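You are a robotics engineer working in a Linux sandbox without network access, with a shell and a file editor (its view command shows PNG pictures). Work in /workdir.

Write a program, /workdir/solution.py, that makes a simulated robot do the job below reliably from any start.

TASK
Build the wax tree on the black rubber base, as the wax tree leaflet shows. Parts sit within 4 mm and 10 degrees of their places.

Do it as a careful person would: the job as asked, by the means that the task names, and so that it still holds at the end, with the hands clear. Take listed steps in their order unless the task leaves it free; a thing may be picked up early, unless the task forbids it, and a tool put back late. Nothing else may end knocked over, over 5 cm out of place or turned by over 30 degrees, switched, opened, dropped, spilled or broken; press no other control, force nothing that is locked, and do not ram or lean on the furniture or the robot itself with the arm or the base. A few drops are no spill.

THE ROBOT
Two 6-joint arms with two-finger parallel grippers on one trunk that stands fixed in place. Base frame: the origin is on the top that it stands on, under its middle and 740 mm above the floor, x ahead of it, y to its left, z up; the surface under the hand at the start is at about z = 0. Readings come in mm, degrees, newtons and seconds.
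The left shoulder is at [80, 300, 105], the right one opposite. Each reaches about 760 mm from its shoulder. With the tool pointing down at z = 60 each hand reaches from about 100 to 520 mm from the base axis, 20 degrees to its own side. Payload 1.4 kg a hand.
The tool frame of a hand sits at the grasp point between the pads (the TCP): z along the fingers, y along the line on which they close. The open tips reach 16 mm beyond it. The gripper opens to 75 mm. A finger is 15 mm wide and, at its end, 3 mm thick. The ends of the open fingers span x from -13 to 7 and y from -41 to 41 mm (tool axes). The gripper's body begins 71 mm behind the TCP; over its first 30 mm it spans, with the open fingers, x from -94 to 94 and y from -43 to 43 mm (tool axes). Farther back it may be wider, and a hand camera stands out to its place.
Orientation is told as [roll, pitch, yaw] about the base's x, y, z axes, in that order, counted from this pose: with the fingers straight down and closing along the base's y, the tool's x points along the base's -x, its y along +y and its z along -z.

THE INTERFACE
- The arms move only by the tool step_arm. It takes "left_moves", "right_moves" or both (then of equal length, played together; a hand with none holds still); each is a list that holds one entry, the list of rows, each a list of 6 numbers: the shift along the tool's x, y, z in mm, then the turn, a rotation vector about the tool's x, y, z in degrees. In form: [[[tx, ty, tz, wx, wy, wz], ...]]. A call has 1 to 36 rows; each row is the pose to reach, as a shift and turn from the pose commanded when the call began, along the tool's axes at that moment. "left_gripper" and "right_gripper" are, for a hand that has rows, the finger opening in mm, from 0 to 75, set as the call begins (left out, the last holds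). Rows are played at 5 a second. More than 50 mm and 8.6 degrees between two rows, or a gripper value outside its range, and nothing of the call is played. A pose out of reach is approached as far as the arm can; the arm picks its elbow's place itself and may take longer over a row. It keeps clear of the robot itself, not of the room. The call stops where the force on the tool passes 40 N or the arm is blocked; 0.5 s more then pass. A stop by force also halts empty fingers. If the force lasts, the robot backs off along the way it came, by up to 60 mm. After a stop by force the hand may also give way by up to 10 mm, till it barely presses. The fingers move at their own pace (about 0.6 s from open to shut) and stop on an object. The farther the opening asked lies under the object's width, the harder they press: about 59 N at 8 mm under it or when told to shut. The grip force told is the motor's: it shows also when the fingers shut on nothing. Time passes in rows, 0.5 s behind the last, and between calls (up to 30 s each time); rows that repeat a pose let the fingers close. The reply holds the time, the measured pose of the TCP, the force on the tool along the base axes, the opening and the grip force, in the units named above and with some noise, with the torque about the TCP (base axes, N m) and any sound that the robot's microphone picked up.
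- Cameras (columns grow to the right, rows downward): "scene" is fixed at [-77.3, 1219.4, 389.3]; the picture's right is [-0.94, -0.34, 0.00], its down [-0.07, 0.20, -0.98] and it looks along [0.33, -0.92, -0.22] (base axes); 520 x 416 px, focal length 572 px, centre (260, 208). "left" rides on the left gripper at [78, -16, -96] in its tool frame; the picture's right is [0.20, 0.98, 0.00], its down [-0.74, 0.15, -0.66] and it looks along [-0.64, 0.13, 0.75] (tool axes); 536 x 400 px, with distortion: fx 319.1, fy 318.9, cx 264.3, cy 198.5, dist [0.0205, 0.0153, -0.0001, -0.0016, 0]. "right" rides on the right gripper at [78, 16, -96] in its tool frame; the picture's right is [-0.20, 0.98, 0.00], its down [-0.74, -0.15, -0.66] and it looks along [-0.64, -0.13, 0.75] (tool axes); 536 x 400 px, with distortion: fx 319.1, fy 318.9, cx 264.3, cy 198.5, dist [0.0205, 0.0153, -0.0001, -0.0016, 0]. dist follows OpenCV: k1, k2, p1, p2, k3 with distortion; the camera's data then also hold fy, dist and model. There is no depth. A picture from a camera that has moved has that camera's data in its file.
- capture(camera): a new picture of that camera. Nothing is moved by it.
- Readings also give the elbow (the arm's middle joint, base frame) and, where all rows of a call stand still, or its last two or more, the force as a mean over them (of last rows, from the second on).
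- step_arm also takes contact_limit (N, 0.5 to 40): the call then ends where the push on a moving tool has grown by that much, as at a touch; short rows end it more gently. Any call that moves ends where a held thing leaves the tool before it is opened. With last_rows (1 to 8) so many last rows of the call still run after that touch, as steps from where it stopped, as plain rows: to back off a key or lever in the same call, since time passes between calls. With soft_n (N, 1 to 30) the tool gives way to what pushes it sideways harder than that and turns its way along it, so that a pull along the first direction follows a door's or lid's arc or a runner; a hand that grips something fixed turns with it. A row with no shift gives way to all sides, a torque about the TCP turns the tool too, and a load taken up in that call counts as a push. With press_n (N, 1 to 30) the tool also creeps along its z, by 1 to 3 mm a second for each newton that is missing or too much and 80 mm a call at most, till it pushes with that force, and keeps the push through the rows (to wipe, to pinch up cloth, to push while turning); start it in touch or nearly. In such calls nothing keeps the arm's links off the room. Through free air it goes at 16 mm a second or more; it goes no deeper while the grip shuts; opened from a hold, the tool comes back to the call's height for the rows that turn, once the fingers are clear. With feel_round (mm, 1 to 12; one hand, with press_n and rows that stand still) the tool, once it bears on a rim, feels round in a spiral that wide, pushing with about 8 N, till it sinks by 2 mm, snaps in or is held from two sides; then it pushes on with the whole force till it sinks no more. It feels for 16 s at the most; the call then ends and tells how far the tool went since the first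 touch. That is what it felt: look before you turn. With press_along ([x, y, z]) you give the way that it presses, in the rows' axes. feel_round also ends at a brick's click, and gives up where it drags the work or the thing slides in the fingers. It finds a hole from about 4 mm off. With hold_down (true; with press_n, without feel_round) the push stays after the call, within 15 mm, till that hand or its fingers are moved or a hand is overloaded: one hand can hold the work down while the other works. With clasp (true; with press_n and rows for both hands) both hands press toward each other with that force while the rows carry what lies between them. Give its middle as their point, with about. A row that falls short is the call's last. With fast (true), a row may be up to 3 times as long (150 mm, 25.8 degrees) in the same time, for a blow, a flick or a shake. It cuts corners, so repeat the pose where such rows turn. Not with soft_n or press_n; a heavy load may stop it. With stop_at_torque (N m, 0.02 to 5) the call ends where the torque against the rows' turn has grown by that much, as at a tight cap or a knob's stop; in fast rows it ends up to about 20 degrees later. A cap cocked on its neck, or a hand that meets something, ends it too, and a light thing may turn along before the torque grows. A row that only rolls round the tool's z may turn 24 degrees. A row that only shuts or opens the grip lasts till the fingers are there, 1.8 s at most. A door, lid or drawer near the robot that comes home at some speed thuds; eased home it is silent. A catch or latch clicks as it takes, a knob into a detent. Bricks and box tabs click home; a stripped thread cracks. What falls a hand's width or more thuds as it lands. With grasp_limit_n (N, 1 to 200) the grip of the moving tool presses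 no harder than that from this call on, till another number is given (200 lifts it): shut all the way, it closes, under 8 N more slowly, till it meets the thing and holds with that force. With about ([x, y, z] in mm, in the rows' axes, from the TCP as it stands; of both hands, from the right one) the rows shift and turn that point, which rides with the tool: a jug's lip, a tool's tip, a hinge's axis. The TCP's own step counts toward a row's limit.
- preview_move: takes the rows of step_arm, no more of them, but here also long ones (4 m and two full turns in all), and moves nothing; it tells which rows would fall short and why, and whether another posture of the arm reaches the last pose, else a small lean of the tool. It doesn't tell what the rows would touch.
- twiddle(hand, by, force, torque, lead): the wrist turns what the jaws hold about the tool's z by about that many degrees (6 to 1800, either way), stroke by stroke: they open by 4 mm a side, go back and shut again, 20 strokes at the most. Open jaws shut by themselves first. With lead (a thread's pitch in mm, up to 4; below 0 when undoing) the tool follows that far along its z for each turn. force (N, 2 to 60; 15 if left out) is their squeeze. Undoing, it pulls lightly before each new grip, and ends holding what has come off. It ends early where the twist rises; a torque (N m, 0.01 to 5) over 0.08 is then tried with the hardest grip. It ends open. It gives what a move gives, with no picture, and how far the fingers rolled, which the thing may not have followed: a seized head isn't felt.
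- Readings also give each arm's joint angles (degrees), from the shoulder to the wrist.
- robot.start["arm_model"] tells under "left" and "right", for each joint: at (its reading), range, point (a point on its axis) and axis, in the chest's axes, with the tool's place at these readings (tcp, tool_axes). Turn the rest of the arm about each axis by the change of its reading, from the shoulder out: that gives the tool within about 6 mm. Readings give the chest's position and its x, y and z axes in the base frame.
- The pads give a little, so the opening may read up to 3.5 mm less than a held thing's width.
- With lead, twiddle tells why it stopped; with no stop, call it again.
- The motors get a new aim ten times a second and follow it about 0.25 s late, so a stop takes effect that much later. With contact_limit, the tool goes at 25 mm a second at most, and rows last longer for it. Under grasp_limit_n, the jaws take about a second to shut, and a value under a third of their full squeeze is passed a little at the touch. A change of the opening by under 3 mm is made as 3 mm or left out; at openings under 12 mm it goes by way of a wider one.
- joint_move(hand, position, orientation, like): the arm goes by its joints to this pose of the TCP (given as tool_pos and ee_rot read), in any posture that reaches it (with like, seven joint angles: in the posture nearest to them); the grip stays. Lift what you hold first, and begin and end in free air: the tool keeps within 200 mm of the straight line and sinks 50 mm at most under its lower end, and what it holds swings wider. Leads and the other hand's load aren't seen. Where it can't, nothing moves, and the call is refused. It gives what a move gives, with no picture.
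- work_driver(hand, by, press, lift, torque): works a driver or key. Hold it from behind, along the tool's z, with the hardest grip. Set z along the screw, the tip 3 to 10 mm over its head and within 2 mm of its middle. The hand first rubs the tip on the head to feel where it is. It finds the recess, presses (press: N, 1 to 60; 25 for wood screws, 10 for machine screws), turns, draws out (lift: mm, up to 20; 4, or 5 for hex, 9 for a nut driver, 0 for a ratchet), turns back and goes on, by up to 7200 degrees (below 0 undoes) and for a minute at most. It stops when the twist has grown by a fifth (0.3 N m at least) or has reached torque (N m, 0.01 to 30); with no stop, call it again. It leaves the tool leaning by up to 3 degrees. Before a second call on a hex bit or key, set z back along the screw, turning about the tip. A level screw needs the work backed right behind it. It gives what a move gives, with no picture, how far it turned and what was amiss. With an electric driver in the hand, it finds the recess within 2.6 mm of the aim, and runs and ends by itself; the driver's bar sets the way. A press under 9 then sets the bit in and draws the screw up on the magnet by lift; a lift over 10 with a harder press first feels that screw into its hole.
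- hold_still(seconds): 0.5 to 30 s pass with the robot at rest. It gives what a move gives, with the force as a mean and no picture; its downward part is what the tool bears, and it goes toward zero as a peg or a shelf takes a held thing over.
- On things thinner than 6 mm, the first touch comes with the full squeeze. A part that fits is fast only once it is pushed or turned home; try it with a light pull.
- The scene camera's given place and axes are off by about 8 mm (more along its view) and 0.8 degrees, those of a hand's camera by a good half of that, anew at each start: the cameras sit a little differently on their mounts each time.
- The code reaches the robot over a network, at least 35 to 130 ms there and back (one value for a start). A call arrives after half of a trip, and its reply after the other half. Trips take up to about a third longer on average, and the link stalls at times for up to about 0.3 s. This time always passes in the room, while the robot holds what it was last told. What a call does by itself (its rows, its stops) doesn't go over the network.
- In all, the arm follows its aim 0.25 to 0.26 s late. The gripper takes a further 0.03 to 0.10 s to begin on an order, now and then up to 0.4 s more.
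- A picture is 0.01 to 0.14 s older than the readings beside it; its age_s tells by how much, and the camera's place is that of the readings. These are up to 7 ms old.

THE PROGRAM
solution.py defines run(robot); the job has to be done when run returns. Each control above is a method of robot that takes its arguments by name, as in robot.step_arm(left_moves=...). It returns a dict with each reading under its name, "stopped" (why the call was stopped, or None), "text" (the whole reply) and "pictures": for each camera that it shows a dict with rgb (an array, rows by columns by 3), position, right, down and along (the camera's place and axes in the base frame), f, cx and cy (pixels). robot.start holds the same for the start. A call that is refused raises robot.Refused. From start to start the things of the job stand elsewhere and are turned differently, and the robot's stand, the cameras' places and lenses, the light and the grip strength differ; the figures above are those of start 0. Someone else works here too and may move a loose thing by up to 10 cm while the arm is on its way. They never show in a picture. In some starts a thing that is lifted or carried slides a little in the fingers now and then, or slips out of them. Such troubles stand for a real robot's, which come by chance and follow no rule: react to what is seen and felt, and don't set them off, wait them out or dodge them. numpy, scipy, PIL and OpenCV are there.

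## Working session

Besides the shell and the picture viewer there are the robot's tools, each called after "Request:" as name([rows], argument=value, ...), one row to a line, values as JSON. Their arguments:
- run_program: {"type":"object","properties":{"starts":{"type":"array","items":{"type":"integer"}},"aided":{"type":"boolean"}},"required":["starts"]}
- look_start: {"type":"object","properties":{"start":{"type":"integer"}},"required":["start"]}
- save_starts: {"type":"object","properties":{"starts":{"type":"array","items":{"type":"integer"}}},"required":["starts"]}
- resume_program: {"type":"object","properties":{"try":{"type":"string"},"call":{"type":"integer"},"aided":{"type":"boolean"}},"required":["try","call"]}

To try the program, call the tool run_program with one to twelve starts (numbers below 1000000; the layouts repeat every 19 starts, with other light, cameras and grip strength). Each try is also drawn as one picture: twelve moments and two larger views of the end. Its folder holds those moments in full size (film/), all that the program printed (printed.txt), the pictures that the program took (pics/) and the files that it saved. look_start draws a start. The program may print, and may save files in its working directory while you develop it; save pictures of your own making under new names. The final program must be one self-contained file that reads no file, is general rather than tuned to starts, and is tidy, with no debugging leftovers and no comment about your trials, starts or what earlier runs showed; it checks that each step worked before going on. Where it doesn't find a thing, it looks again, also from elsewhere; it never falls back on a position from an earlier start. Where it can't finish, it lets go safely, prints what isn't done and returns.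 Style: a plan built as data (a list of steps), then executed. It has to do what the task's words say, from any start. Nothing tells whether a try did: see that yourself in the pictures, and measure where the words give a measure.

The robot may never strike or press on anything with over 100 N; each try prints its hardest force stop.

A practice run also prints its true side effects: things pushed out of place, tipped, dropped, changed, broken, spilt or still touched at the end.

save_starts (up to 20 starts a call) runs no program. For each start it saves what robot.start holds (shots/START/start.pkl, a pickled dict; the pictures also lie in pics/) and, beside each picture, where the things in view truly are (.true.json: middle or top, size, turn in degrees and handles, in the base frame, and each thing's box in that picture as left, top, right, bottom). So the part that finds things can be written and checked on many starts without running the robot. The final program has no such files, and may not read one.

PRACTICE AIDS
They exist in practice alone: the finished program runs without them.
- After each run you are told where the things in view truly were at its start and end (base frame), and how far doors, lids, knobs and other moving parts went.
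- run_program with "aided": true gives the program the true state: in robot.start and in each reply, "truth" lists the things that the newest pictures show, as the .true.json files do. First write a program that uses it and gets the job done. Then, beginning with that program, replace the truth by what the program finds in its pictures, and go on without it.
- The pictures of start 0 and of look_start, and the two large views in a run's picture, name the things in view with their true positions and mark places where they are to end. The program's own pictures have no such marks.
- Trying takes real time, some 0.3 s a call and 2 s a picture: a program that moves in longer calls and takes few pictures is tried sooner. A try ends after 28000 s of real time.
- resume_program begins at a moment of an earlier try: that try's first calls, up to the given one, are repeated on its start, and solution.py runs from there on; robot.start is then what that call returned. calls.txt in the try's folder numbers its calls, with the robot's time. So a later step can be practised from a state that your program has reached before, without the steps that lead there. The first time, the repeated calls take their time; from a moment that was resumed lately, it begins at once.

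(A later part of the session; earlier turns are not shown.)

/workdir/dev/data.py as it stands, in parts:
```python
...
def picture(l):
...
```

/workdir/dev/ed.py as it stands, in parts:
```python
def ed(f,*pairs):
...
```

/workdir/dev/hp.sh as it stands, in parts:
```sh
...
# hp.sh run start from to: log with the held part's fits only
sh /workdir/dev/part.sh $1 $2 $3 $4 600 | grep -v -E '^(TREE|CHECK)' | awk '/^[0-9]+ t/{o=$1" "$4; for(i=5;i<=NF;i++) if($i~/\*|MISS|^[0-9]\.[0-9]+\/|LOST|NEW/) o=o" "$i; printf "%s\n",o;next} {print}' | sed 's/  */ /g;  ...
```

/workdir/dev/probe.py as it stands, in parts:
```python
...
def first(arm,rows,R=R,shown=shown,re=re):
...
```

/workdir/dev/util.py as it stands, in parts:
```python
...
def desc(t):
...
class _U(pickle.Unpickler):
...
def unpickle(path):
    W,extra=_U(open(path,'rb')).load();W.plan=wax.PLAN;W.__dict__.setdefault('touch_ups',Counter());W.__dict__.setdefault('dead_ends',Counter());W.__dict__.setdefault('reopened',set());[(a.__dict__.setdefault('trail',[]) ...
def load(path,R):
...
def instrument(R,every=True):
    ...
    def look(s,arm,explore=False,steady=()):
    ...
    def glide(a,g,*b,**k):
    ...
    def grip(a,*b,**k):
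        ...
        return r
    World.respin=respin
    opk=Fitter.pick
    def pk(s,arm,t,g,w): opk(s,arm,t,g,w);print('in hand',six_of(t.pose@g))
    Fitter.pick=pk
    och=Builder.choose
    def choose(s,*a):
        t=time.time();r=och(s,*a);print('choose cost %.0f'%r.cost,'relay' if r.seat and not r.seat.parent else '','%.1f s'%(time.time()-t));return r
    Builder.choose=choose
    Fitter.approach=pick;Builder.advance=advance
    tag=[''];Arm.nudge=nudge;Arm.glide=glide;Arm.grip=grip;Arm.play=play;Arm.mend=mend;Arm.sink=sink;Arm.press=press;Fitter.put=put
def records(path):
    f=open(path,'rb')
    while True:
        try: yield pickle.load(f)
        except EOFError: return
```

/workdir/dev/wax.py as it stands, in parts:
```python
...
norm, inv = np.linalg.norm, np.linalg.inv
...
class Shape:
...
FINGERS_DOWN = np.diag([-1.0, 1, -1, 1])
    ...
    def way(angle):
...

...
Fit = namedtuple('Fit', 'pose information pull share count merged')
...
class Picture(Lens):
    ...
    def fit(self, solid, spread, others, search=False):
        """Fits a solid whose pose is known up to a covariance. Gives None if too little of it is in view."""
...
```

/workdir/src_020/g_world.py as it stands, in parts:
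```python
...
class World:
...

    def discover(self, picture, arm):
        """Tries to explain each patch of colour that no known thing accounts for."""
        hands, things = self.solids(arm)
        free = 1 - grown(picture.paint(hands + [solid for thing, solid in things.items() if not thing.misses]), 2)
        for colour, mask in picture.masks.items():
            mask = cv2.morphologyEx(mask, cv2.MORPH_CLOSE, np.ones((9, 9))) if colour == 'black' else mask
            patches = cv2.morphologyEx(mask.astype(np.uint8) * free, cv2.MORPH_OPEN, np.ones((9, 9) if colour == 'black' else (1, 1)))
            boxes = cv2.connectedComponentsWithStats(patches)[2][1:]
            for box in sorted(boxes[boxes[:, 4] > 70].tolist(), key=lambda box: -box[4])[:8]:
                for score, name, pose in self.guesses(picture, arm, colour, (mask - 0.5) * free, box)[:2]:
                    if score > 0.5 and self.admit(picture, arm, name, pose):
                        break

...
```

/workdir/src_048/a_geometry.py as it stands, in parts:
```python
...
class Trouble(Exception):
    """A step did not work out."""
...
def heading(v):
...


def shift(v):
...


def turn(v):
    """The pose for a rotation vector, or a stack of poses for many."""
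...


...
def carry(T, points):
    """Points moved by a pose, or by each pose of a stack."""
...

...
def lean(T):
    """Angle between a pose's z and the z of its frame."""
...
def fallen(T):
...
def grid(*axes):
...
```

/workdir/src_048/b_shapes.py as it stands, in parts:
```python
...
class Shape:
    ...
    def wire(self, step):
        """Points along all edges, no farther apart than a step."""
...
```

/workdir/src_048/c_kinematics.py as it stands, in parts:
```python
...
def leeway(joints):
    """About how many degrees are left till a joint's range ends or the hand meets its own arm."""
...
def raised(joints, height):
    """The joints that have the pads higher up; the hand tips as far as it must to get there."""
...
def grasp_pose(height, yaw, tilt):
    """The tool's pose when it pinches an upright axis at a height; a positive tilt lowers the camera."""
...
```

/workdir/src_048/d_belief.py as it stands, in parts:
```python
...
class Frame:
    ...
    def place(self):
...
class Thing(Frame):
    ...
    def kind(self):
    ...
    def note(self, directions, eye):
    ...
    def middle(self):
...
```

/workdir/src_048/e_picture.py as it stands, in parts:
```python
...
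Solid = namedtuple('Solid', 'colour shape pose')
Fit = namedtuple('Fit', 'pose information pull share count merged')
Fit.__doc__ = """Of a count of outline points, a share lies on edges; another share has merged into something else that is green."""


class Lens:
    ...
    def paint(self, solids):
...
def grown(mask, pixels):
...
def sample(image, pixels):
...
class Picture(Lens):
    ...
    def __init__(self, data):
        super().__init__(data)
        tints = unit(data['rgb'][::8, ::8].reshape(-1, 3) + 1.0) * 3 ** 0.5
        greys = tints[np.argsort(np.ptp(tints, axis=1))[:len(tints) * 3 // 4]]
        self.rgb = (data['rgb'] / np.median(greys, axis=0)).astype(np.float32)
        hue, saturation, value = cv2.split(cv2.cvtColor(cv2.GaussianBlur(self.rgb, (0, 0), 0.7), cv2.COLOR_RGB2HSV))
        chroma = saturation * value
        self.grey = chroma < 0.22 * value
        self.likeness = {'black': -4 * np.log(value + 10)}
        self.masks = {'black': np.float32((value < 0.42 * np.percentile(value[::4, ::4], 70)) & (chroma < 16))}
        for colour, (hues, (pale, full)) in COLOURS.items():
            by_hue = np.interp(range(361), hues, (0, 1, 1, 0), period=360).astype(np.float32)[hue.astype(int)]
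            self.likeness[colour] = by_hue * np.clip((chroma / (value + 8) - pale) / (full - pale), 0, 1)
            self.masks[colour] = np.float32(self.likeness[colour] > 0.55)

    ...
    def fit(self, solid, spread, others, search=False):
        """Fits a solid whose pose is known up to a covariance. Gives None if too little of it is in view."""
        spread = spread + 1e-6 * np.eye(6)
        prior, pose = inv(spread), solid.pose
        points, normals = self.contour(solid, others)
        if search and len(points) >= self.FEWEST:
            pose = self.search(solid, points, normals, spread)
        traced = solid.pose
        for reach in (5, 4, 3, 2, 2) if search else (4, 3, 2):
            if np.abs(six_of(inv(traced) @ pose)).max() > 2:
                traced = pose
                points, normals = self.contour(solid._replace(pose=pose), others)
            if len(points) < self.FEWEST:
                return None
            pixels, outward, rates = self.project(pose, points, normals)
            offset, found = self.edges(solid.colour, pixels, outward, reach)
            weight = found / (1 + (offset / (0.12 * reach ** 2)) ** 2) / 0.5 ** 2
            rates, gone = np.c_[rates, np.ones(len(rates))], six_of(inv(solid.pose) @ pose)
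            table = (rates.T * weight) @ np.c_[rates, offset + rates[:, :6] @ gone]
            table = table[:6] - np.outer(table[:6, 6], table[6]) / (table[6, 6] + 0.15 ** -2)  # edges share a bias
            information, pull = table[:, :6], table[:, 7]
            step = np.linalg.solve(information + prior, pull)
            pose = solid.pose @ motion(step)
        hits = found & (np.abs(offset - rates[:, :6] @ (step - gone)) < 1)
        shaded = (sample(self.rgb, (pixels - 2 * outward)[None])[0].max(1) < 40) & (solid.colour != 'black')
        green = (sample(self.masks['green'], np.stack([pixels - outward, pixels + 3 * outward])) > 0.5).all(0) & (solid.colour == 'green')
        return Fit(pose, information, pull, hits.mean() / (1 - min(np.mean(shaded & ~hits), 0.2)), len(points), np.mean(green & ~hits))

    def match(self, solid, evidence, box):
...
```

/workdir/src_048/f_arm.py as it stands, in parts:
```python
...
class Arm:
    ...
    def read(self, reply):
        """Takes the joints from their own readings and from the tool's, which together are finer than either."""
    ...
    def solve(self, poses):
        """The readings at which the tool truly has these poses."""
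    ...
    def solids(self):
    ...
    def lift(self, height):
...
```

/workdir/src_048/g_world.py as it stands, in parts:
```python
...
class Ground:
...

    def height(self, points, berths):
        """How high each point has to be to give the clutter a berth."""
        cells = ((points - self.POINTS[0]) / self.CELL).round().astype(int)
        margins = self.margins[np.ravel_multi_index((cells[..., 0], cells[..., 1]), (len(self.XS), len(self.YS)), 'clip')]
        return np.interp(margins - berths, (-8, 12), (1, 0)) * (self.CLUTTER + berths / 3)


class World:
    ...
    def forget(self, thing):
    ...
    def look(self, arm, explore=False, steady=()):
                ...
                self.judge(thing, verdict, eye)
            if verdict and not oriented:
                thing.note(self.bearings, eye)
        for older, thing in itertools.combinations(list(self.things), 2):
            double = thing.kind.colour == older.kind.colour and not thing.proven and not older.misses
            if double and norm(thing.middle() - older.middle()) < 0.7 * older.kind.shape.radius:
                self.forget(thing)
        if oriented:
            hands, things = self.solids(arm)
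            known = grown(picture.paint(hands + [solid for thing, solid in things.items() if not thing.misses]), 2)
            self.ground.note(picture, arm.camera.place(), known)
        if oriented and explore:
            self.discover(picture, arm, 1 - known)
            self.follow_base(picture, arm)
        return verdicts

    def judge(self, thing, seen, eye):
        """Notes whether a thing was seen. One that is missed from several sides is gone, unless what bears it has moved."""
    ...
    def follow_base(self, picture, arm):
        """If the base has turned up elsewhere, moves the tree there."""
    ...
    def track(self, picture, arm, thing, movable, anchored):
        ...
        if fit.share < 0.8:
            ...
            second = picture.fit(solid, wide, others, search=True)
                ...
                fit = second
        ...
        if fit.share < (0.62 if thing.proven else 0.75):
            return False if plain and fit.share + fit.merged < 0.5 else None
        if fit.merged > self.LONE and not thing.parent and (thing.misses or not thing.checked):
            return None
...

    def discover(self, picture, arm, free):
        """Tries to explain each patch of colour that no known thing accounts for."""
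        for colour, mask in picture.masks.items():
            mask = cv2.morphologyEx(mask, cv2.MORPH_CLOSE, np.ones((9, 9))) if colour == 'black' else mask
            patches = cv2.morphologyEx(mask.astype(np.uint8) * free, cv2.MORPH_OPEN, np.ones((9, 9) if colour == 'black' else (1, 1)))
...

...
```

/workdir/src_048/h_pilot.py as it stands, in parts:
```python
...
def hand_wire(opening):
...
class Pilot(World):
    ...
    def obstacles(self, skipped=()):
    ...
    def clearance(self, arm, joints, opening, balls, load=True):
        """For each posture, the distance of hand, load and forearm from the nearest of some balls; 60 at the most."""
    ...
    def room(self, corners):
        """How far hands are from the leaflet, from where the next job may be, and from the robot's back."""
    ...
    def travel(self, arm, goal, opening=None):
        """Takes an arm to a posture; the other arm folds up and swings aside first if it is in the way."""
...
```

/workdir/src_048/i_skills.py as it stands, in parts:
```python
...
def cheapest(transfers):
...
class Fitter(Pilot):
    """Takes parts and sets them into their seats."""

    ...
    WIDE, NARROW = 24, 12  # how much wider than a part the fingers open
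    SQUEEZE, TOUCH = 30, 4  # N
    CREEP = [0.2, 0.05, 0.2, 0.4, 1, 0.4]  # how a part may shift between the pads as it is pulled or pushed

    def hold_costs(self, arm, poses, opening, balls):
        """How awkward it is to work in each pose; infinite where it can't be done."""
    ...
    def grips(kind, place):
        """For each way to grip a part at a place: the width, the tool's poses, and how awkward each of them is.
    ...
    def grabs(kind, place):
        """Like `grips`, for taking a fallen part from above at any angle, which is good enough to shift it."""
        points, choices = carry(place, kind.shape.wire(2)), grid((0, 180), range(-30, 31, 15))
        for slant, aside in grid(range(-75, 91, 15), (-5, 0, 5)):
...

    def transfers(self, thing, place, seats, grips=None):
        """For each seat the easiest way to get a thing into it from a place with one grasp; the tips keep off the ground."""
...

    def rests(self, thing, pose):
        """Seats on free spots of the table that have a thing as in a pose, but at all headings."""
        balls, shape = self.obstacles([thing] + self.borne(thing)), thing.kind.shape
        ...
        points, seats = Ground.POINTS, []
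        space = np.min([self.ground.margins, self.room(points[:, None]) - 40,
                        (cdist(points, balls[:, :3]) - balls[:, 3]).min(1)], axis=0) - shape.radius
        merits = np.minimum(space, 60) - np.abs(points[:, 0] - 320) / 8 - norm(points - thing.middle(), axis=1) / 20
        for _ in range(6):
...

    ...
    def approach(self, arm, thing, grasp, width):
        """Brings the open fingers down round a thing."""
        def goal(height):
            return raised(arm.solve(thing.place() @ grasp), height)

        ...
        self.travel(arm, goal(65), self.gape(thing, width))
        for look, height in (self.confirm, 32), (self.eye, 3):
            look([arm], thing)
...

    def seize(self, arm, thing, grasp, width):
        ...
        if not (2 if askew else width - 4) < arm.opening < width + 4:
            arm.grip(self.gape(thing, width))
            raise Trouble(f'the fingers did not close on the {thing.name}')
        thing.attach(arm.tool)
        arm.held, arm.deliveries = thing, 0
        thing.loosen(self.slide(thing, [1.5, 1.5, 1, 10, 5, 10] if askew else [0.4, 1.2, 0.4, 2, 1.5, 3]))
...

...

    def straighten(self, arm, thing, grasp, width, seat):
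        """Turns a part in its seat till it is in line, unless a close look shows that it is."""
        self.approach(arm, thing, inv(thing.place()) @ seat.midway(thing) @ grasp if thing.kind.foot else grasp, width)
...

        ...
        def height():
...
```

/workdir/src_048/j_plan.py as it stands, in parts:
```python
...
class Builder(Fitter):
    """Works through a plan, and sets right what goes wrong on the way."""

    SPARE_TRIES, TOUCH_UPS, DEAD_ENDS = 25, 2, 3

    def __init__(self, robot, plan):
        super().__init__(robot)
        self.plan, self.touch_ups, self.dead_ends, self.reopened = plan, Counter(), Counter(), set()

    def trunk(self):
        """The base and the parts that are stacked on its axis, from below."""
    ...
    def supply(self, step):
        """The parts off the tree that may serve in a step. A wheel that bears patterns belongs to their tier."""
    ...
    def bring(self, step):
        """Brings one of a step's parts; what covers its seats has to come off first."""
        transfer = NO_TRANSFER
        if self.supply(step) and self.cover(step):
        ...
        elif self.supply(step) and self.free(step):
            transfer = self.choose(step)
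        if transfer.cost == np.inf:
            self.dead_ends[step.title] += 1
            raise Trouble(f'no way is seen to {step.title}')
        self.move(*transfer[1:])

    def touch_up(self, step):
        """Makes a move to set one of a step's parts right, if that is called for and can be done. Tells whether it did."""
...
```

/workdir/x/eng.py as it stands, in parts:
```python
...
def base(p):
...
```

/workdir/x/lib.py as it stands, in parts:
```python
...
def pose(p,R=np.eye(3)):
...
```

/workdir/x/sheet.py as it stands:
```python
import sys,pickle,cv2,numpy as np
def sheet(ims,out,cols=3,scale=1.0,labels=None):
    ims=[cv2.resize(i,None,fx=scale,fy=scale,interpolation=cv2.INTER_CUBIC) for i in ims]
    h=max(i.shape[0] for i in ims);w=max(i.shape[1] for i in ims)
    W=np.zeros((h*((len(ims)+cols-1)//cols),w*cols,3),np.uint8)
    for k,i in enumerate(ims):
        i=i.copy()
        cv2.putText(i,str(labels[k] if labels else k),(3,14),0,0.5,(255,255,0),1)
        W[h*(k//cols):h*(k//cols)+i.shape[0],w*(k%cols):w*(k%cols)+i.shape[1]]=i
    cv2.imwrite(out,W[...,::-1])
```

View /workdir/v/a.png

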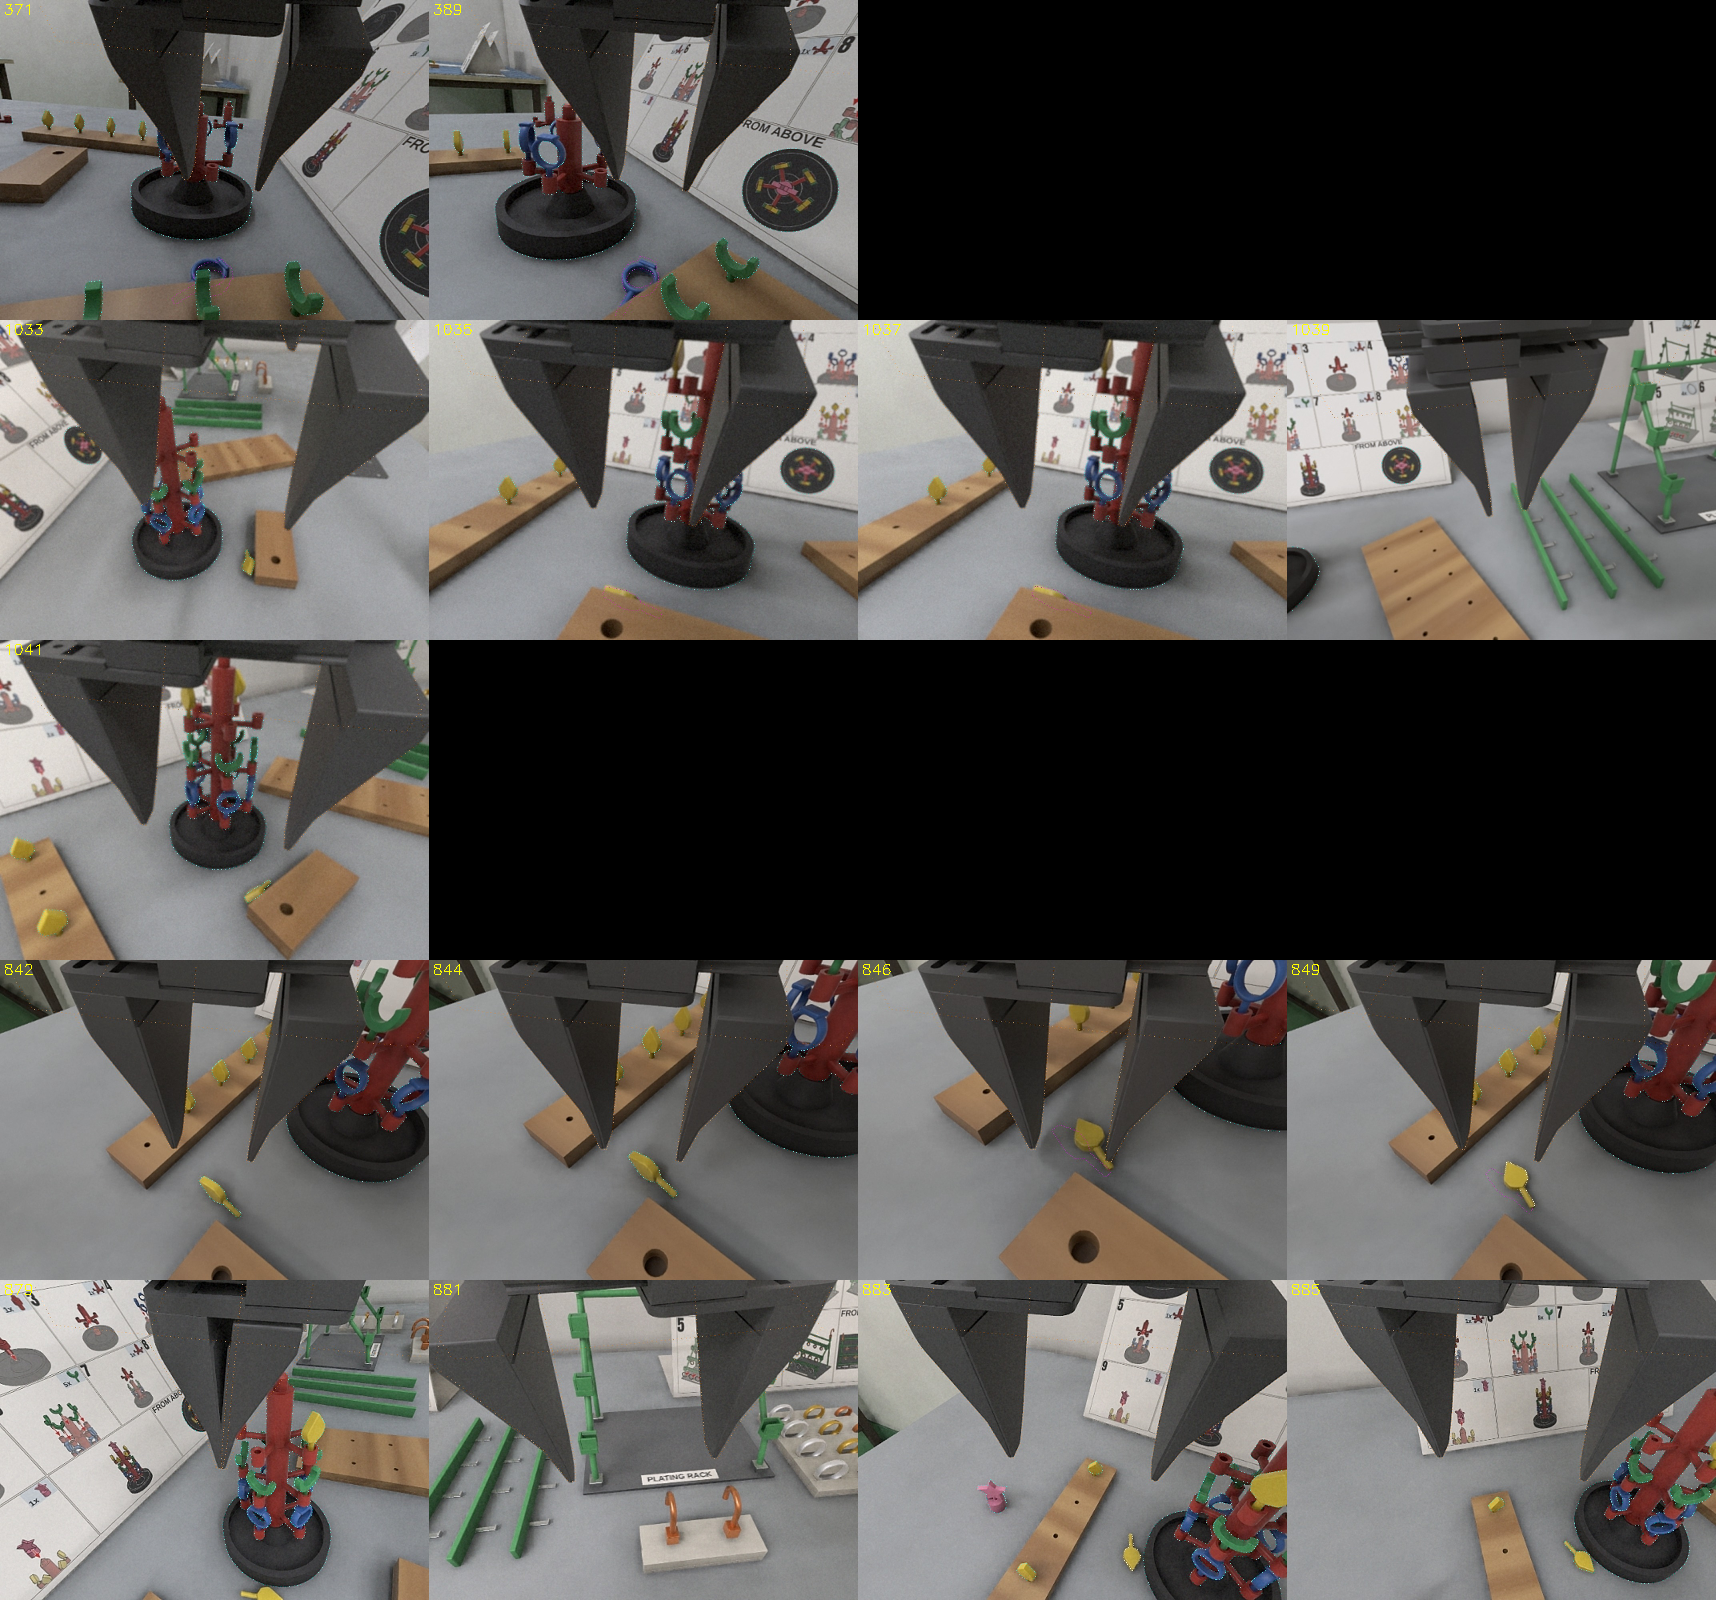

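```bash
cd /workdir/dev; ls ../runs/051_start101 | grep ck_ | tr '\n' ' '; grep -n "def grasp_pose" -A8 ../src/*.py; grep -n "def fallen" -B1 -A8 ../src/*.py; cat > t13.py <<'E'
from util import *
import sys
W,_=unpickle(sys.argv[1])
for t in W.things:
    if not t.parent and fallen(t.pose): print(desc(t),t.middle(),'r',norm((t.middle()-W.trunk()[0].pose[:3,3])[:2]));th=t
def mk(tilts):
    def grabs(kind, place):
        points, choices = carry(place, kind.shape.wire(2)), grid((0, 180), tilts)
        for slant, aside in grid(range(-75, 91, 15), (-5, 0, 5)):
            frame = shift(carry(place, kind.grips[0].height * Z)) @ turn((heading(place[:3, 2]) + slant) * Z) @ shift(aside * X)
            along, across, _ = carry(inv(frame), points).T
            low, high = np.percentile(across[np.abs(along) < 6], [0, 100])
            poses = frame @ shift((low + high) / 2 * Y) @ grasp_pose(0, *choices.T)
            yield high - low, poses, abs(slant) / 8 + 2 * abs(aside) + (choices[:, 1] / 20) ** 2
    return grabs
for tilts in range(-30,31,15),range(-45,76,15):
    t0=time.time()
    f=cheapest(W.transfers(th,th.place(),W.rests(th,th.place()),mk(tilts)(th.kind,th.place())))
    print(f.cost,f.arm and f.arm.side,f.width,f.arm and (th.place()@f.grasp)[:3],time.time()-t0)
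E
OMP_NUM_THREADS=1 python t13.py $(ls ../runs/051_start101/ck_* | sort -t_ -k3 -n | tail -3 | head -1)
```

```text
ck_1034.pkl ck_1038.pkl ck_1042.pkl ck_1046.pkl ck_1087.pkl ck_129.pkl ck_181.pkl ck_231.pkl ck_277.pkl ck_321.pkl ck_364.pkl ck_405.pkl ck_426.pkl ck_464.pkl ck_509.pkl ck_554.pkl ck_59.pkl ck_595.pkl ck_639.pkl ck_681.pkl ck_711.pkl ck_754.pkl ck_784.pkl ck_812.pkl ck_83.pkl ck_853.pkl ck_885.pkl ck_937.pkl ck_986.pkl ../src/c_kinematics.py:102:def grasp_pose(height, yaw, tilt):
../src/c_kinematics.py-103-    """The tool's pose when it pinches an upright axis at a height; a positive tilt lowers the camera."""
../src/c_kinematics.py-104-    return shift(height * Z) @ turn(np.multiply.outer(yaw, Z)) @ turn(np.multiply.outer(tilt, -Y)) @ FINGERS_DOWN @ shift(-PINCH)
../src/a_geometry.py-96-
../src/a_geometry.py:97:def fallen(T):
../src/a_geometry.py-98-    return bool(lean(T) > 30)
../src/a_geometry.py-99-
../src/a_geometry.py-100-
../src/a_geometry.py-101-def variance(sigmas):
../src/a_geometry.py-102-    return np.diag(np.square(sigmas, dtype=float))
../src/a_geometry.py-103-
../src/a_geometry.py-104-
../src/a_geometry.py-105-def shift_variance(way):
drop(345.8,310.9,3.6 y-70 l90.8 e4 m0) [328.07 304.53   3.35] r 67.9435896402571
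inf None None None 0.21063446998596191
1095.6095104228486 left 23.23353570983545 [[ -0.4    0.82   0.4  314.86]
 [  0.58   0.57  -0.58 312.  ]
 [ -0.71   0.    -0.71  16.75]] 0.206648588180542
```

```bash
cd /workdir; cat src/f_arm.py; sed -n 1,200p src/d_belief.py | grep -n "class Thing" -A60
```

```text
# ---------------------------------------------------------------- moving an arm

class Arm:
    KICK = np.array([2, 1.45, 1.4, 1.35, 1.5, 1.35])  # a jerk of one row stirs a joint at this many times its friction
    YIELD = np.array([0.45, 0.65, 0.65, 0.45, 0.4, 0.4])  # and the joint follows this share of the rest
    FINEST = np.array([0.08, 0.2, 0.2, 0.06, 0.06, 0.06])  # give or take this much

    def __init__(self, robot, side, belief):
        self.robot, self.side, self.stand = robot, side, shift(FEET[side])
        data = robot.start['pictures'][side]
        eye = shift(data['position'])
        eye[:3, :3] = Rotation.from_matrix(np.c_[data['right'], data['down'], data['along']]).as_matrix()
        self.foot = Frame(belief, None, self.stand, variance([2, 2, 3, 0.7, 0.9, 0.01]))
        self.tool = Tool(belief, self.foot)
        self.camera = Frame(belief, self.tool, inv(self.told(robot.start)) @ eye, variance([3, 3, 5, 0.4, 0.4, 0.4]))
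        self.lens = Lens(data)
        self.kicks, self.drags, self.strays = np.array([self.KICK, self.KICK]), np.ones((2, 6)), np.zeros(6)
        self.mate, self.held, self.deliveries, self.finger_fits, self.trail = None, None, 0, 0, []
        self.aim = inverse(inv(self.stand) @ self.told(robot.start))
        self.read(robot.start)

    def told(self, reply):
        pose = shift(reply[f'{self.side}_tool_pos'])
        pose[:3, :3] = Rotation.from_euler('xyz', reply[f'{self.side}_ee_rot'], degrees=True).as_matrix()
        return pose @ FINGERS_DOWN

    def read(self, reply):
        """Takes the joints from their own readings and from the tool's, which together are finer than either."""
        self.angles, self.opening = list(reply[f'{self.side}_joint angles']), reply[f'{self.side}_opening']
        self.force = np.array(reply[f'{self.side}_contact_force'])
        mirror = 1 if self.side == 'right' else -1
        rough = (np.delete(self.angles, 2) - [0, 0, 0, 0, 90, 0]) * [mirror, 1, 1, 1, -mirror, mirror]
        weights = np.repeat([0.3, 0.75], 3)
        miss = six_of(inv(self.stand @ forward(rough)[0]) @ self.told(reply)) * weights
        rates = jacobian(rough) * weights[:, None]
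        self.joints = rough + np.linalg.solve(rates.T @ rates + np.eye(6), rates.T @ miss)
        self.tool.follow(self.joints, self.aim)

    def solve(self, poses):
        """The readings at which the tool truly has these poses."""
        return inverse(inv(self.foot.place()) @ poses) - self.tool.offset()

    def poses(self, joints):
        return self.foot.place() @ forward(joints + self.tool.offset())[0]

    def rates(self, point):
        """How a point of the tool moves and turns, along the table's axes, for a degree of each joint."""
        frame = self.tool.place() @ shift(point)
        return adjoint(shift(-frame[:3, 3]) @ self.tool.place()) @ jacobian(self.joints + self.tool.offset())

    def solids(self):
        tool = self.tool.place()
        fingers = [Solid('black', shape, tool @ shift(side * self.opening / 2 * Y)) for side, shape in FINGERS.items()]
        return fingers + [Solid('black', PALM, tool)]

    def settle(self):
        """Sets the aim to where the arm is, so that rows count from a known pose."""
        pose = self.stand @ forward(self.joints)[0]
        angles = Rotation.from_matrix((pose @ FINGERS_DOWN)[:3, :3]).as_euler('xyz', degrees=True)
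        with suppress(self.robot.Refused):
            reply = self.robot.joint_move(hand=self.side, position=pose[:3, 3].tolist(), orientation=angles.tolist(), like=self.angles)
            self.aim = self.joints
            self.read(reply)

    def play(self, rows, opening=None, **options):
        """Plays rows of joint angles, with more rows between those that lie too far apart."""
        rows = np.vstack([self.aim, *rows])
        poses = forward(rows)[0]
        steps = six_of(inv(poses[:-1]) @ poses[1:])
        parts = 1 + np.maximum(norm(steps[:, :3], axis=1) / 47, norm(steps[:, 3:], axis=1) / 8.2).astype(int)
        rows = np.vstack([np.linspace(a, b, n + 1)[1:] for a, b, n in zip(rows, rows[1:], parts)])
        if opening is not None:
            options[f'{self.side}_gripper'] = float(opening)
        for chunk in np.array_split(rows, -(-len(rows) // 36)):
            moves = six_of(inv(forward(self.aim)[0]) @ forward(chunk)[0])
            reply = self.robot.step_arm(**{f'{self.side}_moves': [moves.tolist()]}, **options)
            self.aim = chunk[-1]
            self.read(reply)
            if reply['stopped'] or 'out of reach' in reply['text']:
                for arm in (self, self.mate) if reply['stopped'] else [self]:  # a stop ends the commands of both arms
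                    arm.aim = arm.joints
                    arm.settle()
                raise Trouble(reply['stopped'] or f'the {self.side} arm does not reach its goal')

    def grip(self, opening, **options):
        self.play([self.aim] * 2, opening, **options)

    def lead(self, joints, way):
        """How far the aim has to be ahead of joints that are to move in a way."""
        back, forth = friction(joints) * self.drags
        return np.where(way > 0, forth, -back) * (way != 0)

    def course(self, goal, pace, straight):
        """The rows that lead to a posture, on the shortest way for the joints or for the tool."""
        way = goal - self.joints
        poses = forward(np.linspace(self.joints, goal, 9))[0]
        steps = 8 * six_of(inv(poses[:-1]) @ poses[1:])
        count = 2 + int(max(norm(steps[:, :3], axis=1).max() / 26, norm(steps[:, 3:], axis=1).max() / 5) / pace)
        halfway = inverse(poses[0] @ motion(six_of(inv(poses[0]) @ poses[-1]) / 2))
        bow = 4 * (halfway - self.joints - way / 2) * straight
        shares = (1 - np.cos(np.linspace(0, np.pi, count + 1)[1:, None])) / 2
        slopes = way + (1 - 2 * shares) * bow
        return self.joints + shares * (way + (1 - shares) * bow) + self.lead(goal, slopes * (np.abs(slopes) > 0.3))

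    def glide(self, goal, opening=None, pace=1.0, straight=False):
        """Goes to a posture, and learns from where the joints stop how much they drag."""
        rows = self.course(goal, pace, straight)
        self.play([rows, rows[-1], goal], opening)
        self.strays[:] = 0
        short, lead = goal - self.joints, rows[-1] - goal
        if norm(jacobian(goal) @ short / np.repeat([25, 4], 3)) > 1:
            self.settle()
            raise Trouble(f'the {self.side} arm fell short')
        lesson = np.clip(short * lead / (lead ** 2 + 0.01), -0.4, 0.4)
        self.drags = np.clip(self.drags + 0.2 * lesson * [lead < 0, lead > 0], 0.5, 2)

    def lift(self, height):
        self.glide(raised(self.joints, height), pace=0.4, straight=True)

    def press(self, goal, point, force):
        """Goes to a posture nearby and bears down at a point of the tool. Then it lets up and stays where it is."""
        lead = -force * self.rates(point)[2] / (1000 * RAD * STIFFNESS)
        rows = self.course(goal, 0.15, False)
        self.play([rows, rows[-1] + lead / 2] + [rows[-1] + lead] * 2)
        self.play([self.joints])

    def sink(self, point, depth):
        """Lowers a point of the tool by the shoulder alone, on a known arc, while friction locks the other joints."""
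        self.nudge(-SHOULDER * depth / self.rates(point)[2, 1])

    def nudge(self, change):
        """Turns joints by a little. Small turns are made as jerks, whose size is learnt from how far the joints follow."""
        start, sign, size = self.joints, np.sign(change), np.abs(change)
        jerked, which = size < 0.6, ((sign > 0).astype(int), np.arange(6))
        lag, lead = friction(start)[which], self.lead(start, change * ~jerked)
        first = np.where(jerked, sign * (self.kicks[which] * lag + size / self.YIELD), lead + 0.7 * change)
        self.play([start + row for row in [first] + [lead + change] * (0 if jerked.all() else 3) + [change]])
        followed = (self.joints - start) * sign
        lesson = np.clip(0.4 * (size - followed) / self.YIELD, -0.3, 0.3) / lag + 0.08 * (followed < 0.04)
        self.kicks[which] = np.clip(self.kicks[which] + lesson * jerked * (size > 0), 0.6, 2.8)
        self.strays += 0.5 * (np.abs(followed - size) - self.strays) * jerked * (size > 0)

    def strictness(self, point, tolerance):
        """Like `rates`, in tolerances; a shift sideways counts as it will be when the shoulder has made up the height."""
        rates = self.rates(point)
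        slant = rates[:, 1] / rates[2, 1] * [1, 1, 0, 1, 1, 1]
        return (rates - np.outer(slant, rates[2])) / np.array(tolerance)[:, None]

    def mend(self, goal, rates):
        """Nudges the arm toward a posture by those few joints that promise the most, and rather not by those that have
        strayed lately. Tells whether any nudge promised a gain."""
        error = rates @ (goal - self.joints)
        chosen = grid(*[(0, 1)] * 6)
        changes = chosen * (np.linalg.pinv(rates * chosen[:, None]) @ error)
        scatter = chosen * np.clip(0.06 + 0.35 * np.abs(changes), self.FINEST, 0.25) * norm(rates, axis=0)
        left = ((error - changes @ rates.T) ** 2).sum(1)
        costs = left + left ** 2 / 8 + (scatter ** 2).sum(1)
        gainful, wary = costs < costs[0], chosen @ (np.maximum(self.strays - 0.2, 0) * norm(rates, axis=0)) ** 2
        if not gainful.any():
            return False
        change = changes[gainful][(costs + wary)[gainful].argmin()]
        if leeway(self.joints + change) < 0:
            raise Trouble(f'the {self.side} arm does not reach that far')
        self.nudge(change / max(1, np.abs(change).max() / 4))
        return True
107:class Thing(Frame):
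108-    """A part of the kit. It lies loose, rides on a tool, or sits on another thing."""
109-
110-    APART = np.cos(13 * RAD)
111-
112-    def __init__(self, belief, name, pose, spread):
113-        super().__init__(belief, None, pose, spread)
114-        self.name = name
115-        self.sights, self.misses = [], []  # directions, well apart, in which it was seen, and has been missed since
116-        self.tries = []  # the tool's poses on it in which a hand has set out to take it
117-
118-    @property
119-    def kind(self):
120-        return KINDS[self.name]
121-
122-    @property
123-    def checked(self):
124-        return len(self.sights) > 1
125-
126-    @property
127-    def proven(self):
128-        return self.parent is not None or self.checked
129-
130-    def note(self, directions, eye):
131-        way = unit(self.middle() - eye)
132-        if all(way @ before < self.APART for before in directions):
133-            directions.append(way)
134-
135-    def stack(self):
136-        """This thing and those that it sits on."""
137-        return [self] + (self.parent.stack() if isinstance(self.parent, Thing) else [])
138-
139-    def come_to_rest(self):
140-        """Notes that a part of the trunk, left alone, stands straight on the axis of what bears it."""
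141-        straight, which = shift(self.pose[2, 3] * Z) @ turn(heading(self.pose[:3, 0]) * Z), [0, 1, 3, 4]
142-        self.belief.measure(np.eye(len(self.belief.spread))[self.rows[which]], six_of(inv(self.pose) @ straight)[which],
143-                            variance([0.5, 0.5, 0.7, 0.7]))
144-
145-    def middle(self):
146-        return carry(self.place(), self.kind.shape.middle)
147-
148-    def balls(self):
149-        return np.c_[carry(self.place(), self.kind.balls[:, :3]), self.kind.balls[:, 3]]
```

```bash
cd /workdir/dev; cat >> t13.py <<'E'
balls=W.obstacles([th]);out=[]
place=th.place();heights=carry(place, th.kind.shape.points)[:, 2]
for arm in W.arms:
  for (slant,aside),(width,poses,costs) in zip(grid(range(-75, 91, 15), (-5, 0, 5)),mk(range(-60,76,5))(th.kind,place)):
    gape=width+12
    tips = carry(poses, grid((-7, 7), (-gape / 2, gape / 2), [15.3]))[..., 2].min(1)
    rise = np.maximum(heights.min() + min(0.13 * np.ptp(heights), 3) - tips, 0)
    poses=poses + np.multiply.outer(rise, shift(Z) - np.eye(4))
    joints=arm.solve(poses);can=leeway(joints)>4
    if not can.any(): continue
    hc=W.hold_costs(arm,poses,gape,balls)[can]
    clear, corners = W.clearance(arm, joints[can], gape, balls, False), W.corners(arm, joints[can], gape, False)
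    berths = np.minimum(5 - hand_wire(gape)[:, 2] / 3, 12)
    scrape = (W.ground.height(corners, berths) - corners[..., 2]).max(1)
    for c,ch,cl,sc in zip(hc,grid((0,180),range(-60,76,5))[can],clear,scrape): out.append((round(c,1),arm.side,slant,aside,tuple(ch),round(width),round(cl,1),round(sc,1)))
for o in sorted(out)[:12]: print(*o)
print()
for o in sorted(out,key=lambda o:-o[6])[:8]: print(*o)
E
OMP_NUM_THREADS=1 python t13.py ../runs/051_start101/ck_1034.pkl | sed 's/np.float64//g'
```

```text
drop(345.9,310.9,3.6 y-70 l90.8 e4 m0) [328.08 304.56   3.34] r 67.03009849572419
inf None None None 0.21720623970031738
1127.2220860680227 left 23.233302357651553 [[ -0.4    0.82   0.4  314.86]
 [  0.58   0.57  -0.58 312.02]
 [ -0.71  -0.    -0.71  16.74]] 0.21253371238708496
122.1 left -75.0 5.0 ((180.0), (40.0)) 23 2.2 7.3
1069.8 left -75.0 5.0 ((180.0), (45.0)) 23 1.8 19.4
inf left -75.0 -5.0 ((0.0), (-60.0)) 35 -6.8 61.2
inf left -75.0 -5.0 ((0.0), (-55.0)) 35 -7.1 47.5
inf left -75.0 -5.0 ((0.0), (-50.0)) 35 -7.5 33.5
inf left -75.0 -5.0 ((0.0), (-45.0)) 35 -8.1 22.9
inf left -75.0 -5.0 ((0.0), (-40.0)) 35 -8.8 13.4
inf left -75.0 -5.0 ((0.0), (-35.0)) 35 -9.4 9.2
inf left -75.0 -5.0 ((0.0), (-30.0)) 35 -9.7 9.9
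inf left -75.0 -5.0 ((0.0), (-25.0)) 35 -14.7 10.9
inf left -75.0 -5.0 ((0.0), (-20.0)) 35 -22.0 12.0
inf left -75.0 -5.0 ((0.0), (-15.0)) 35 -13.2 13.1

inf left -75.0 5.0 ((180.0), (75.0)) 23 3.9 89.0
inf left -75.0 5.0 ((180.0), (70.0)) 23 3.6 78.2
inf left -75.0 5.0 ((180.0), (65.0)) 23 3.3 67.0
inf left -75.0 5.0 ((180.0), (60.0)) 23 2.7 55.4
122.1 left -75.0 5.0 ((180.0), (40.0)) 23 2.2 7.3
inf left -75.0 5.0 ((180.0), (55.0)) 23 2.0 43.5
inf left -75.0 5.0 ((0.0), (-60.0)) 23 1.9 56.8
1069.8 left -75.0 5.0 ((180.0), (45.0)) 23 1.8 19.4
```

```bash
cd /workdir/dev; sed -n 1,60p ../src/a_geometry.py; cat > e49.py <<'E'
from ed import ed
ed('e_',
'''Fit = namedtuple('Fit', 'pose information pull share count merged')
Fit.__doc__ = """Of a count of outline points, a share lies on edges; another share has merged into something else that is green."""
''',
'''Fit = namedtuple('Fit', 'pose information pull share count merged wooden')
Fit.__doc__ = """Of a count of outline points, a share lies on edges; another share has merged into something else that is green,
and at a third there is wood instead."""
''',
"""        self.grey = chroma < 0.22 * value
""",
"""        self.grey = chroma < 0.22 * value
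        self.wood = np.float32(~self.grey & (np.abs(hue - 27) < 12))
""",
"""        return Fit(pose, information, pull, hits.mean() / (1 - min(np.mean(shaded & ~hits), 0.2)), len(points), np.mean(green & ~hits))
""",
"""        wood = sample(self.wood, (pixels - outward)[None])[0] > 0.5
        share = hits.mean() / (1 - min(np.mean(shaded & ~hits), 0.2))
        return Fit(pose, information, pull, share, len(points), np.mean(green & ~hits), np.mean(wood & ~hits))
""")
ed('f_',
"options[f'{self.side}_gripper'] = float(opening)","options[f'{self.side}_gripper'] = float(min(opening, 75))")
ed('g_',
'''    def height(self, points, berths):
        """How high each point has to be to give the clutter a berth."""
        cells = ((points - self.POINTS[0]) / self.CELL).round().astype(int)
        margins = self.margins[np.ravel_multi_index((cells[..., 0], cells[..., 1]), (len(self.XS), len(self.YS)), 'clip')]
        return np.interp(margins - berths, (-8, 12), (1, 0)) * (self.CLUTTER + berths / 3)
''',
'''    def margin(self, points):
        """How far the table is bare round each point."""
        cells = ((points - self.POINTS[0]) / self.CELL).round().astype(int)
        return self.margins[np.ravel_multi_index((cells[..., 0], cells[..., 1]), (len(self.XS), len(self.YS)), 'clip')]

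    def height(self, points, berths):
        """How high each point has to be to give the clutter a berth."""
        return np.interp(self.margin(points) - berths, (-8, 12), (1, 0)) * (self.CLUTTER + berths / 3)
''',
"""            hands, things = self.solids(arm)
            known = grown(picture.paint(hands + [solid for thing, solid in things.items() if not thing.misses]), 2)
            self.ground.note(picture, arm.camera.place(), known)
        if oriented and explore:
            self.discover(picture, arm, 1 - known)
            self.follow_base(picture, arm)
        return verdicts
""",
'''            self.ground.note(picture, arm.camera.place(), self.known(picture, arm))
        if oriented and explore:
            self.discover(picture, arm)
            self.follow_base(picture, arm)
        return verdicts

    def known(self, picture, arm, but=None):
        """The pixels that the hands and the known things cover, but for the things of one name."""
        hands, things = self.solids(arm)
        return grown(picture.paint(hands + [solid for thing, solid in things.items() if not thing.misses and thing.name != but]), 2)
''',
'''    def discover(self, picture, arm, free):
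        """Tries to explain each patch of colour that no known thing accounts for."""
        for colour, mask in picture.masks.items():
''',
'''    def discover(self, picture, arm):
        """Tries to explain each patch of colour that no known thing accounts for. Wax may lie in front of the base."""
        for_black, for_wax = 1 - self.known(picture, arm), 1 - self.known(picture, arm, but='base')
        for colour, mask in picture.masks.items():
            free = for_black if colour == 'black' else for_wax
''',
"""            return False if plain and fit.share + fit.merged < 0.5 else None
""",
"""            low = fallen(thing.place()) and thing.middle()[2] < self.BOARD_TOP  # a board may hide it
            return False if plain and fit.share + fit.merged + low * fit.wooden < 0.5 else None
""")
ed('i_',
"grid((0, 180), range(-30, 31, 15))","grid((0, 180), (-40, -30, -15, 0, 15, 30, 40))",
'''    def rests(self, thing, pose):
''',
'''    def space(self, points, balls):
        """How much free table there is round each point."""
        from_balls = (cdist(points, balls[:, :3]) - balls[:, 3]).min(1)
        return np.min([self.ground.margin(points), self.room(points[:, None]) - 40, from_balls], axis=0)

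    def rests(self, thing, pose):
''',
"""        space = np.min([self.ground.margins, self.room(points[:, None]) - 40,
                        (cdist(points, balls[:, :3]) - balls[:, 3]).min(1)], axis=0) - shape.radius
""",
"""        space = self.space(points, balls) - shape.radius
""",
'''        """Brings the open fingers down round a thing."""
''',
'''        """Brings the open fingers down round a thing. A fallen one may be out of sight behind a board."""
''',
"for look, height in (self.confirm, 32), (self.eye, 3):","for look, height in (self.confirm, 32), (self.confirm if fallen(thing.place()) else self.eye, 3):",
"""            arm.grip(self.gape(thing, width))
            raise Trouble(f'the fingers did not close""",
"""            arm.grip(self.gape(thing, width))
            if askew:
                self.judge(thing, False, arm.camera.place()[:3, 3])
            raise Trouble(f'the fingers did not close""",
'''    def straighten(self, arm, thing, grasp, width, seat):
''',
'''    def strokes(self, thing):
        """The ways to push a fallen thing toward free table with the fingertips, as (cost, arm, first pose, last pose)."""
        balls, points = self.obstacles([thing]), carry(thing.pose, thing.kind.shape.wire(2))
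        centre = carry(thing.pose, thing.kind.grips[0].height * Z) * (1 - Z)
        angles = grid(range(-40, 41, 10), (-20, 0, 20), range(0, 360, 20))
        hands = turn(angles * Z) @ turn(angles * (1 - Z)) @ FINGERS_DOWN @ shift(-self.TIPS * Z)
        tips = carry(hands, grid((-7, 7), (-7, 7), [self.TIPS]))[..., 2].min(1)
        hands = shift(np.outer(max(points[:, 2].min(), 0) + 0.5 - tips, Z)) @ hands
        for frame in shift(centre) @ turn(np.outer(range(0, 360, 15), Z)):
            along, across, _ = carry(inv(frame), points).T
            spots = carry(frame, np.outer([along[np.abs(across) < 8].min() - 10, 20, 40, 60], X))
            space = self.space(spots[1:], balls)
            for arm in self.arms if space[-1] > 8 else ():
                poses = shift(spots)[:, None] @ hands
                costs = self.hold_costs(arm, poses, self.PLOUGH, balls).max(0) + tips ** 2 / 2
                best = costs.argmin()
                yield costs[best] + (np.maximum(8 - space, 0) ** 2).sum() - min(space[-1], 40), arm, poses[0, best], poses[-1, best]

    def sweep(self, thing):
        """Pushes a fallen thing out of a tight spot, where it has to be found anew. Tells whether there was a way."""
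        cost, arm, *poses = min(self.strokes(thing), key=lambda stroke: stroke[0], default=(np.inf, None))
        if cost > 2 * self.AWKWARD:
            return False
        self.travel(arm, raised(arm.solve(poses[0]), 50), self.PLOUGH)
        for pose in poses:
            self.look(arm)
            arm.glide(arm.solve(pose), pace=0.3, straight=True)
        arm.lift(55)
        if thing in self.things:
            self.forget(thing)
        return True

    def straighten(self, arm, thing, grasp, width, seat):
''',
"(-gape / 2, gape / 2), [15.3]))","(-gape / 2, gape / 2), [self.TIPS]))",
"""    SQUEEZE, TOUCH = 30, 4  # N
""",
"""    PLOUGH, TIPS = 8, 15.3  # their opening when they push a part, and how far they reach beyond the tool's centre
    SQUEEZE, TOUCH = 30, 4  # N
""")
ed('j_',
"SPARE_TRIES, TOUCH_UPS, DEAD_ENDS = 25, 2, 3","SPARE_TRIES, TOUCH_UPS, SWEEPS, DEAD_ENDS = 25, 2, 4, 3",
"        self.plan, self.touch_ups, self.dead_ends, self.reopened = plan, Counter(), Counter(), set()\n",
"        self.plan, self.reopened = plan, set()\n        self.touch_ups, self.sweeps, self.dead_ends = Counter(), Counter(), Counter()\n",
'''what covers its seats has to come off first."""
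''','''what covers its seats has to come off first, and one in a tight spot has to come out."""
''',
"""            transfer = self.choose(step)
        if transfer.cost == np.inf:
""",
"""            transfer = self.choose(step)
            stuck = transfer.cost > 3 * self.AWKWARD and self.sweeps[step.title] < self.SWEEPS
            if stuck and any(self.sweep(thing) for thing in self.supply(step) if fallen(thing.pose)):
                self.sweeps[step.title] += 1
                return
        if transfer.cost == np.inf:
""")
E
python e49.py; sh build.sh; sed -i "s/W.__dict__.setdefault('dead_ends',Counter());/W.__dict__.setdefault('dead_ends',Counter());W.__dict__.setdefault('sweeps',Counter());/" util.py
python - <<'E'
s=open('/workdir/dev/util.py').read()
s=s.replace("    Builder.choose=choose\n","""    Builder.choose=choose
    osw=Fitter.sweep
    def sweep(s,t):
        t0=time.time();b=min(s.strokes(t),key=lambda k:k[0],default=None)
        print('   !! SWEEP',R.n,desc(t),b and (round(b[0]) if b[0]<1e9 else 'inf',b[1].side,b[2][:3,3].round(),b[3][:3,3].round(),round(180-lean(b[2]))),'%.1f s'%(time.time()-t0))
        return osw(s,t)
    Fitter.sweep=sweep
""")
open('/workdir/dev/util.py','w').write(s)
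E
cat > t14.py <<'E'
from util import *
for f in sys.argv[1:]:
    W,_=unpickle(f)
    for t in W.things:
        if not t.parent and fallen(t.pose):
            t0=time.time();S=sorted(W.strokes(t),key=lambda k:k[0]);print(f,desc(t),t.middle(),W.trunk()[0].pose[:3,3],time.time()-t0)
            for b in S[:3]: print('   ',round(b[0],1),b[1].side,carry(b[2],15.3*Z).round(),carry(b[3],15.3*Z).round(),b[2][:3,2],b[2][:3,1])
E
OMP_NUM_THREADS=1 python t14.py ../runs/051_start101/ck_1034.pkl ../runs/051_start98/ck_1075.pkl ../runs/051_start99/ck_386.pkl ../runs/051_start107/ck_1033.pkl ../runs/051_start109/ck_874.pkl ../runs/051_start106/ck_833.pkl
```

```text
"""Builds the wax tree on the rubber base.

The arms are soft and their readings are off by degrees, so all is done by eye: the outlines of the parts are fitted in
the hand cameras' pictures, one Kalman filter holds the parts' poses and the arms' errors, and a hand is nudged until the
part that it holds is seen to be in place. Lengths are in mm, angles in degrees.
"""
import itertools
from collections import Counter, namedtuple
from contextlib import suppress

import cv2
import numpy as np
from scipy.linalg import block_diag
from scipy.sparse.csgraph import dijkstra
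from scipy.spatial import ConvexHull
from scipy.spatial.distance import cdist
from scipy.spatial.transform import Rotation


class Trouble(Exception):
    """A step did not work out."""


class Astray(Trouble):
    """A hand did not quite get to its goal."""


# ---------------------------------------------------------------- geometry

X, Y, Z = np.eye(3)
RAD = np.pi / 180
norm, inv = np.linalg.norm, np.linalg.inv


def unit(v):
    return v / np.maximum(norm(v, axis=-1, keepdims=True), 1e-9)


def wrap(angle, period=360):
    return (angle + period / 2) % period - period / 2


def heading(v):
    return np.arctan2(v[..., 1], v[..., 0]) / RAD


def shift(v):
    T = np.eye(4)
    T[:3, 3] = v
    return T


def turn(v):
    """The pose for a rotation vector, or a stack of poses for many."""
    v = np.asarray(v, float) * RAD
    T = np.zeros(v.shape[:-1] + (4, 4))
    T[..., :3, :3], T[..., 3, 3] = cv2.Rodrigues(v)[0] if v.ndim == 1 else Rotation.from_rotvec(v).as_matrix(), 1
    return T

Traceback (most recent call last):
  File "/workdir/dev/t14.py", line 6, in <module>
    t0=time.time();S=sorted(W.strokes(t),key=lambda k:k[0]);print(f,desc(t),t.middle(),W.trunk()[0].pose[:3,3],time.time()-t0)
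                     ~~~~~~^^^^^^^^^^^^^^^^^^^^^^^^^^^^^^^^
  File "/workdir/dev/wax.py", line 1737, in strokes
    hands = shift(np.outer(max(points[:, 2].min(), 0) + 0.5 - tips, Z)) @ hands
            ~~~~~^^^^^^^^^^^^^^^^^^^^^^^^^^^^^^^^^^^^^^^^^^^^^^^^^^^^^^
  File "/workdir/dev/wax.py", line 49, in shift
    T[:3, 3] = v
    ~^^^^^^^
ValueError: could not broadcast input array from shape (486,3) into shape (3,)
```

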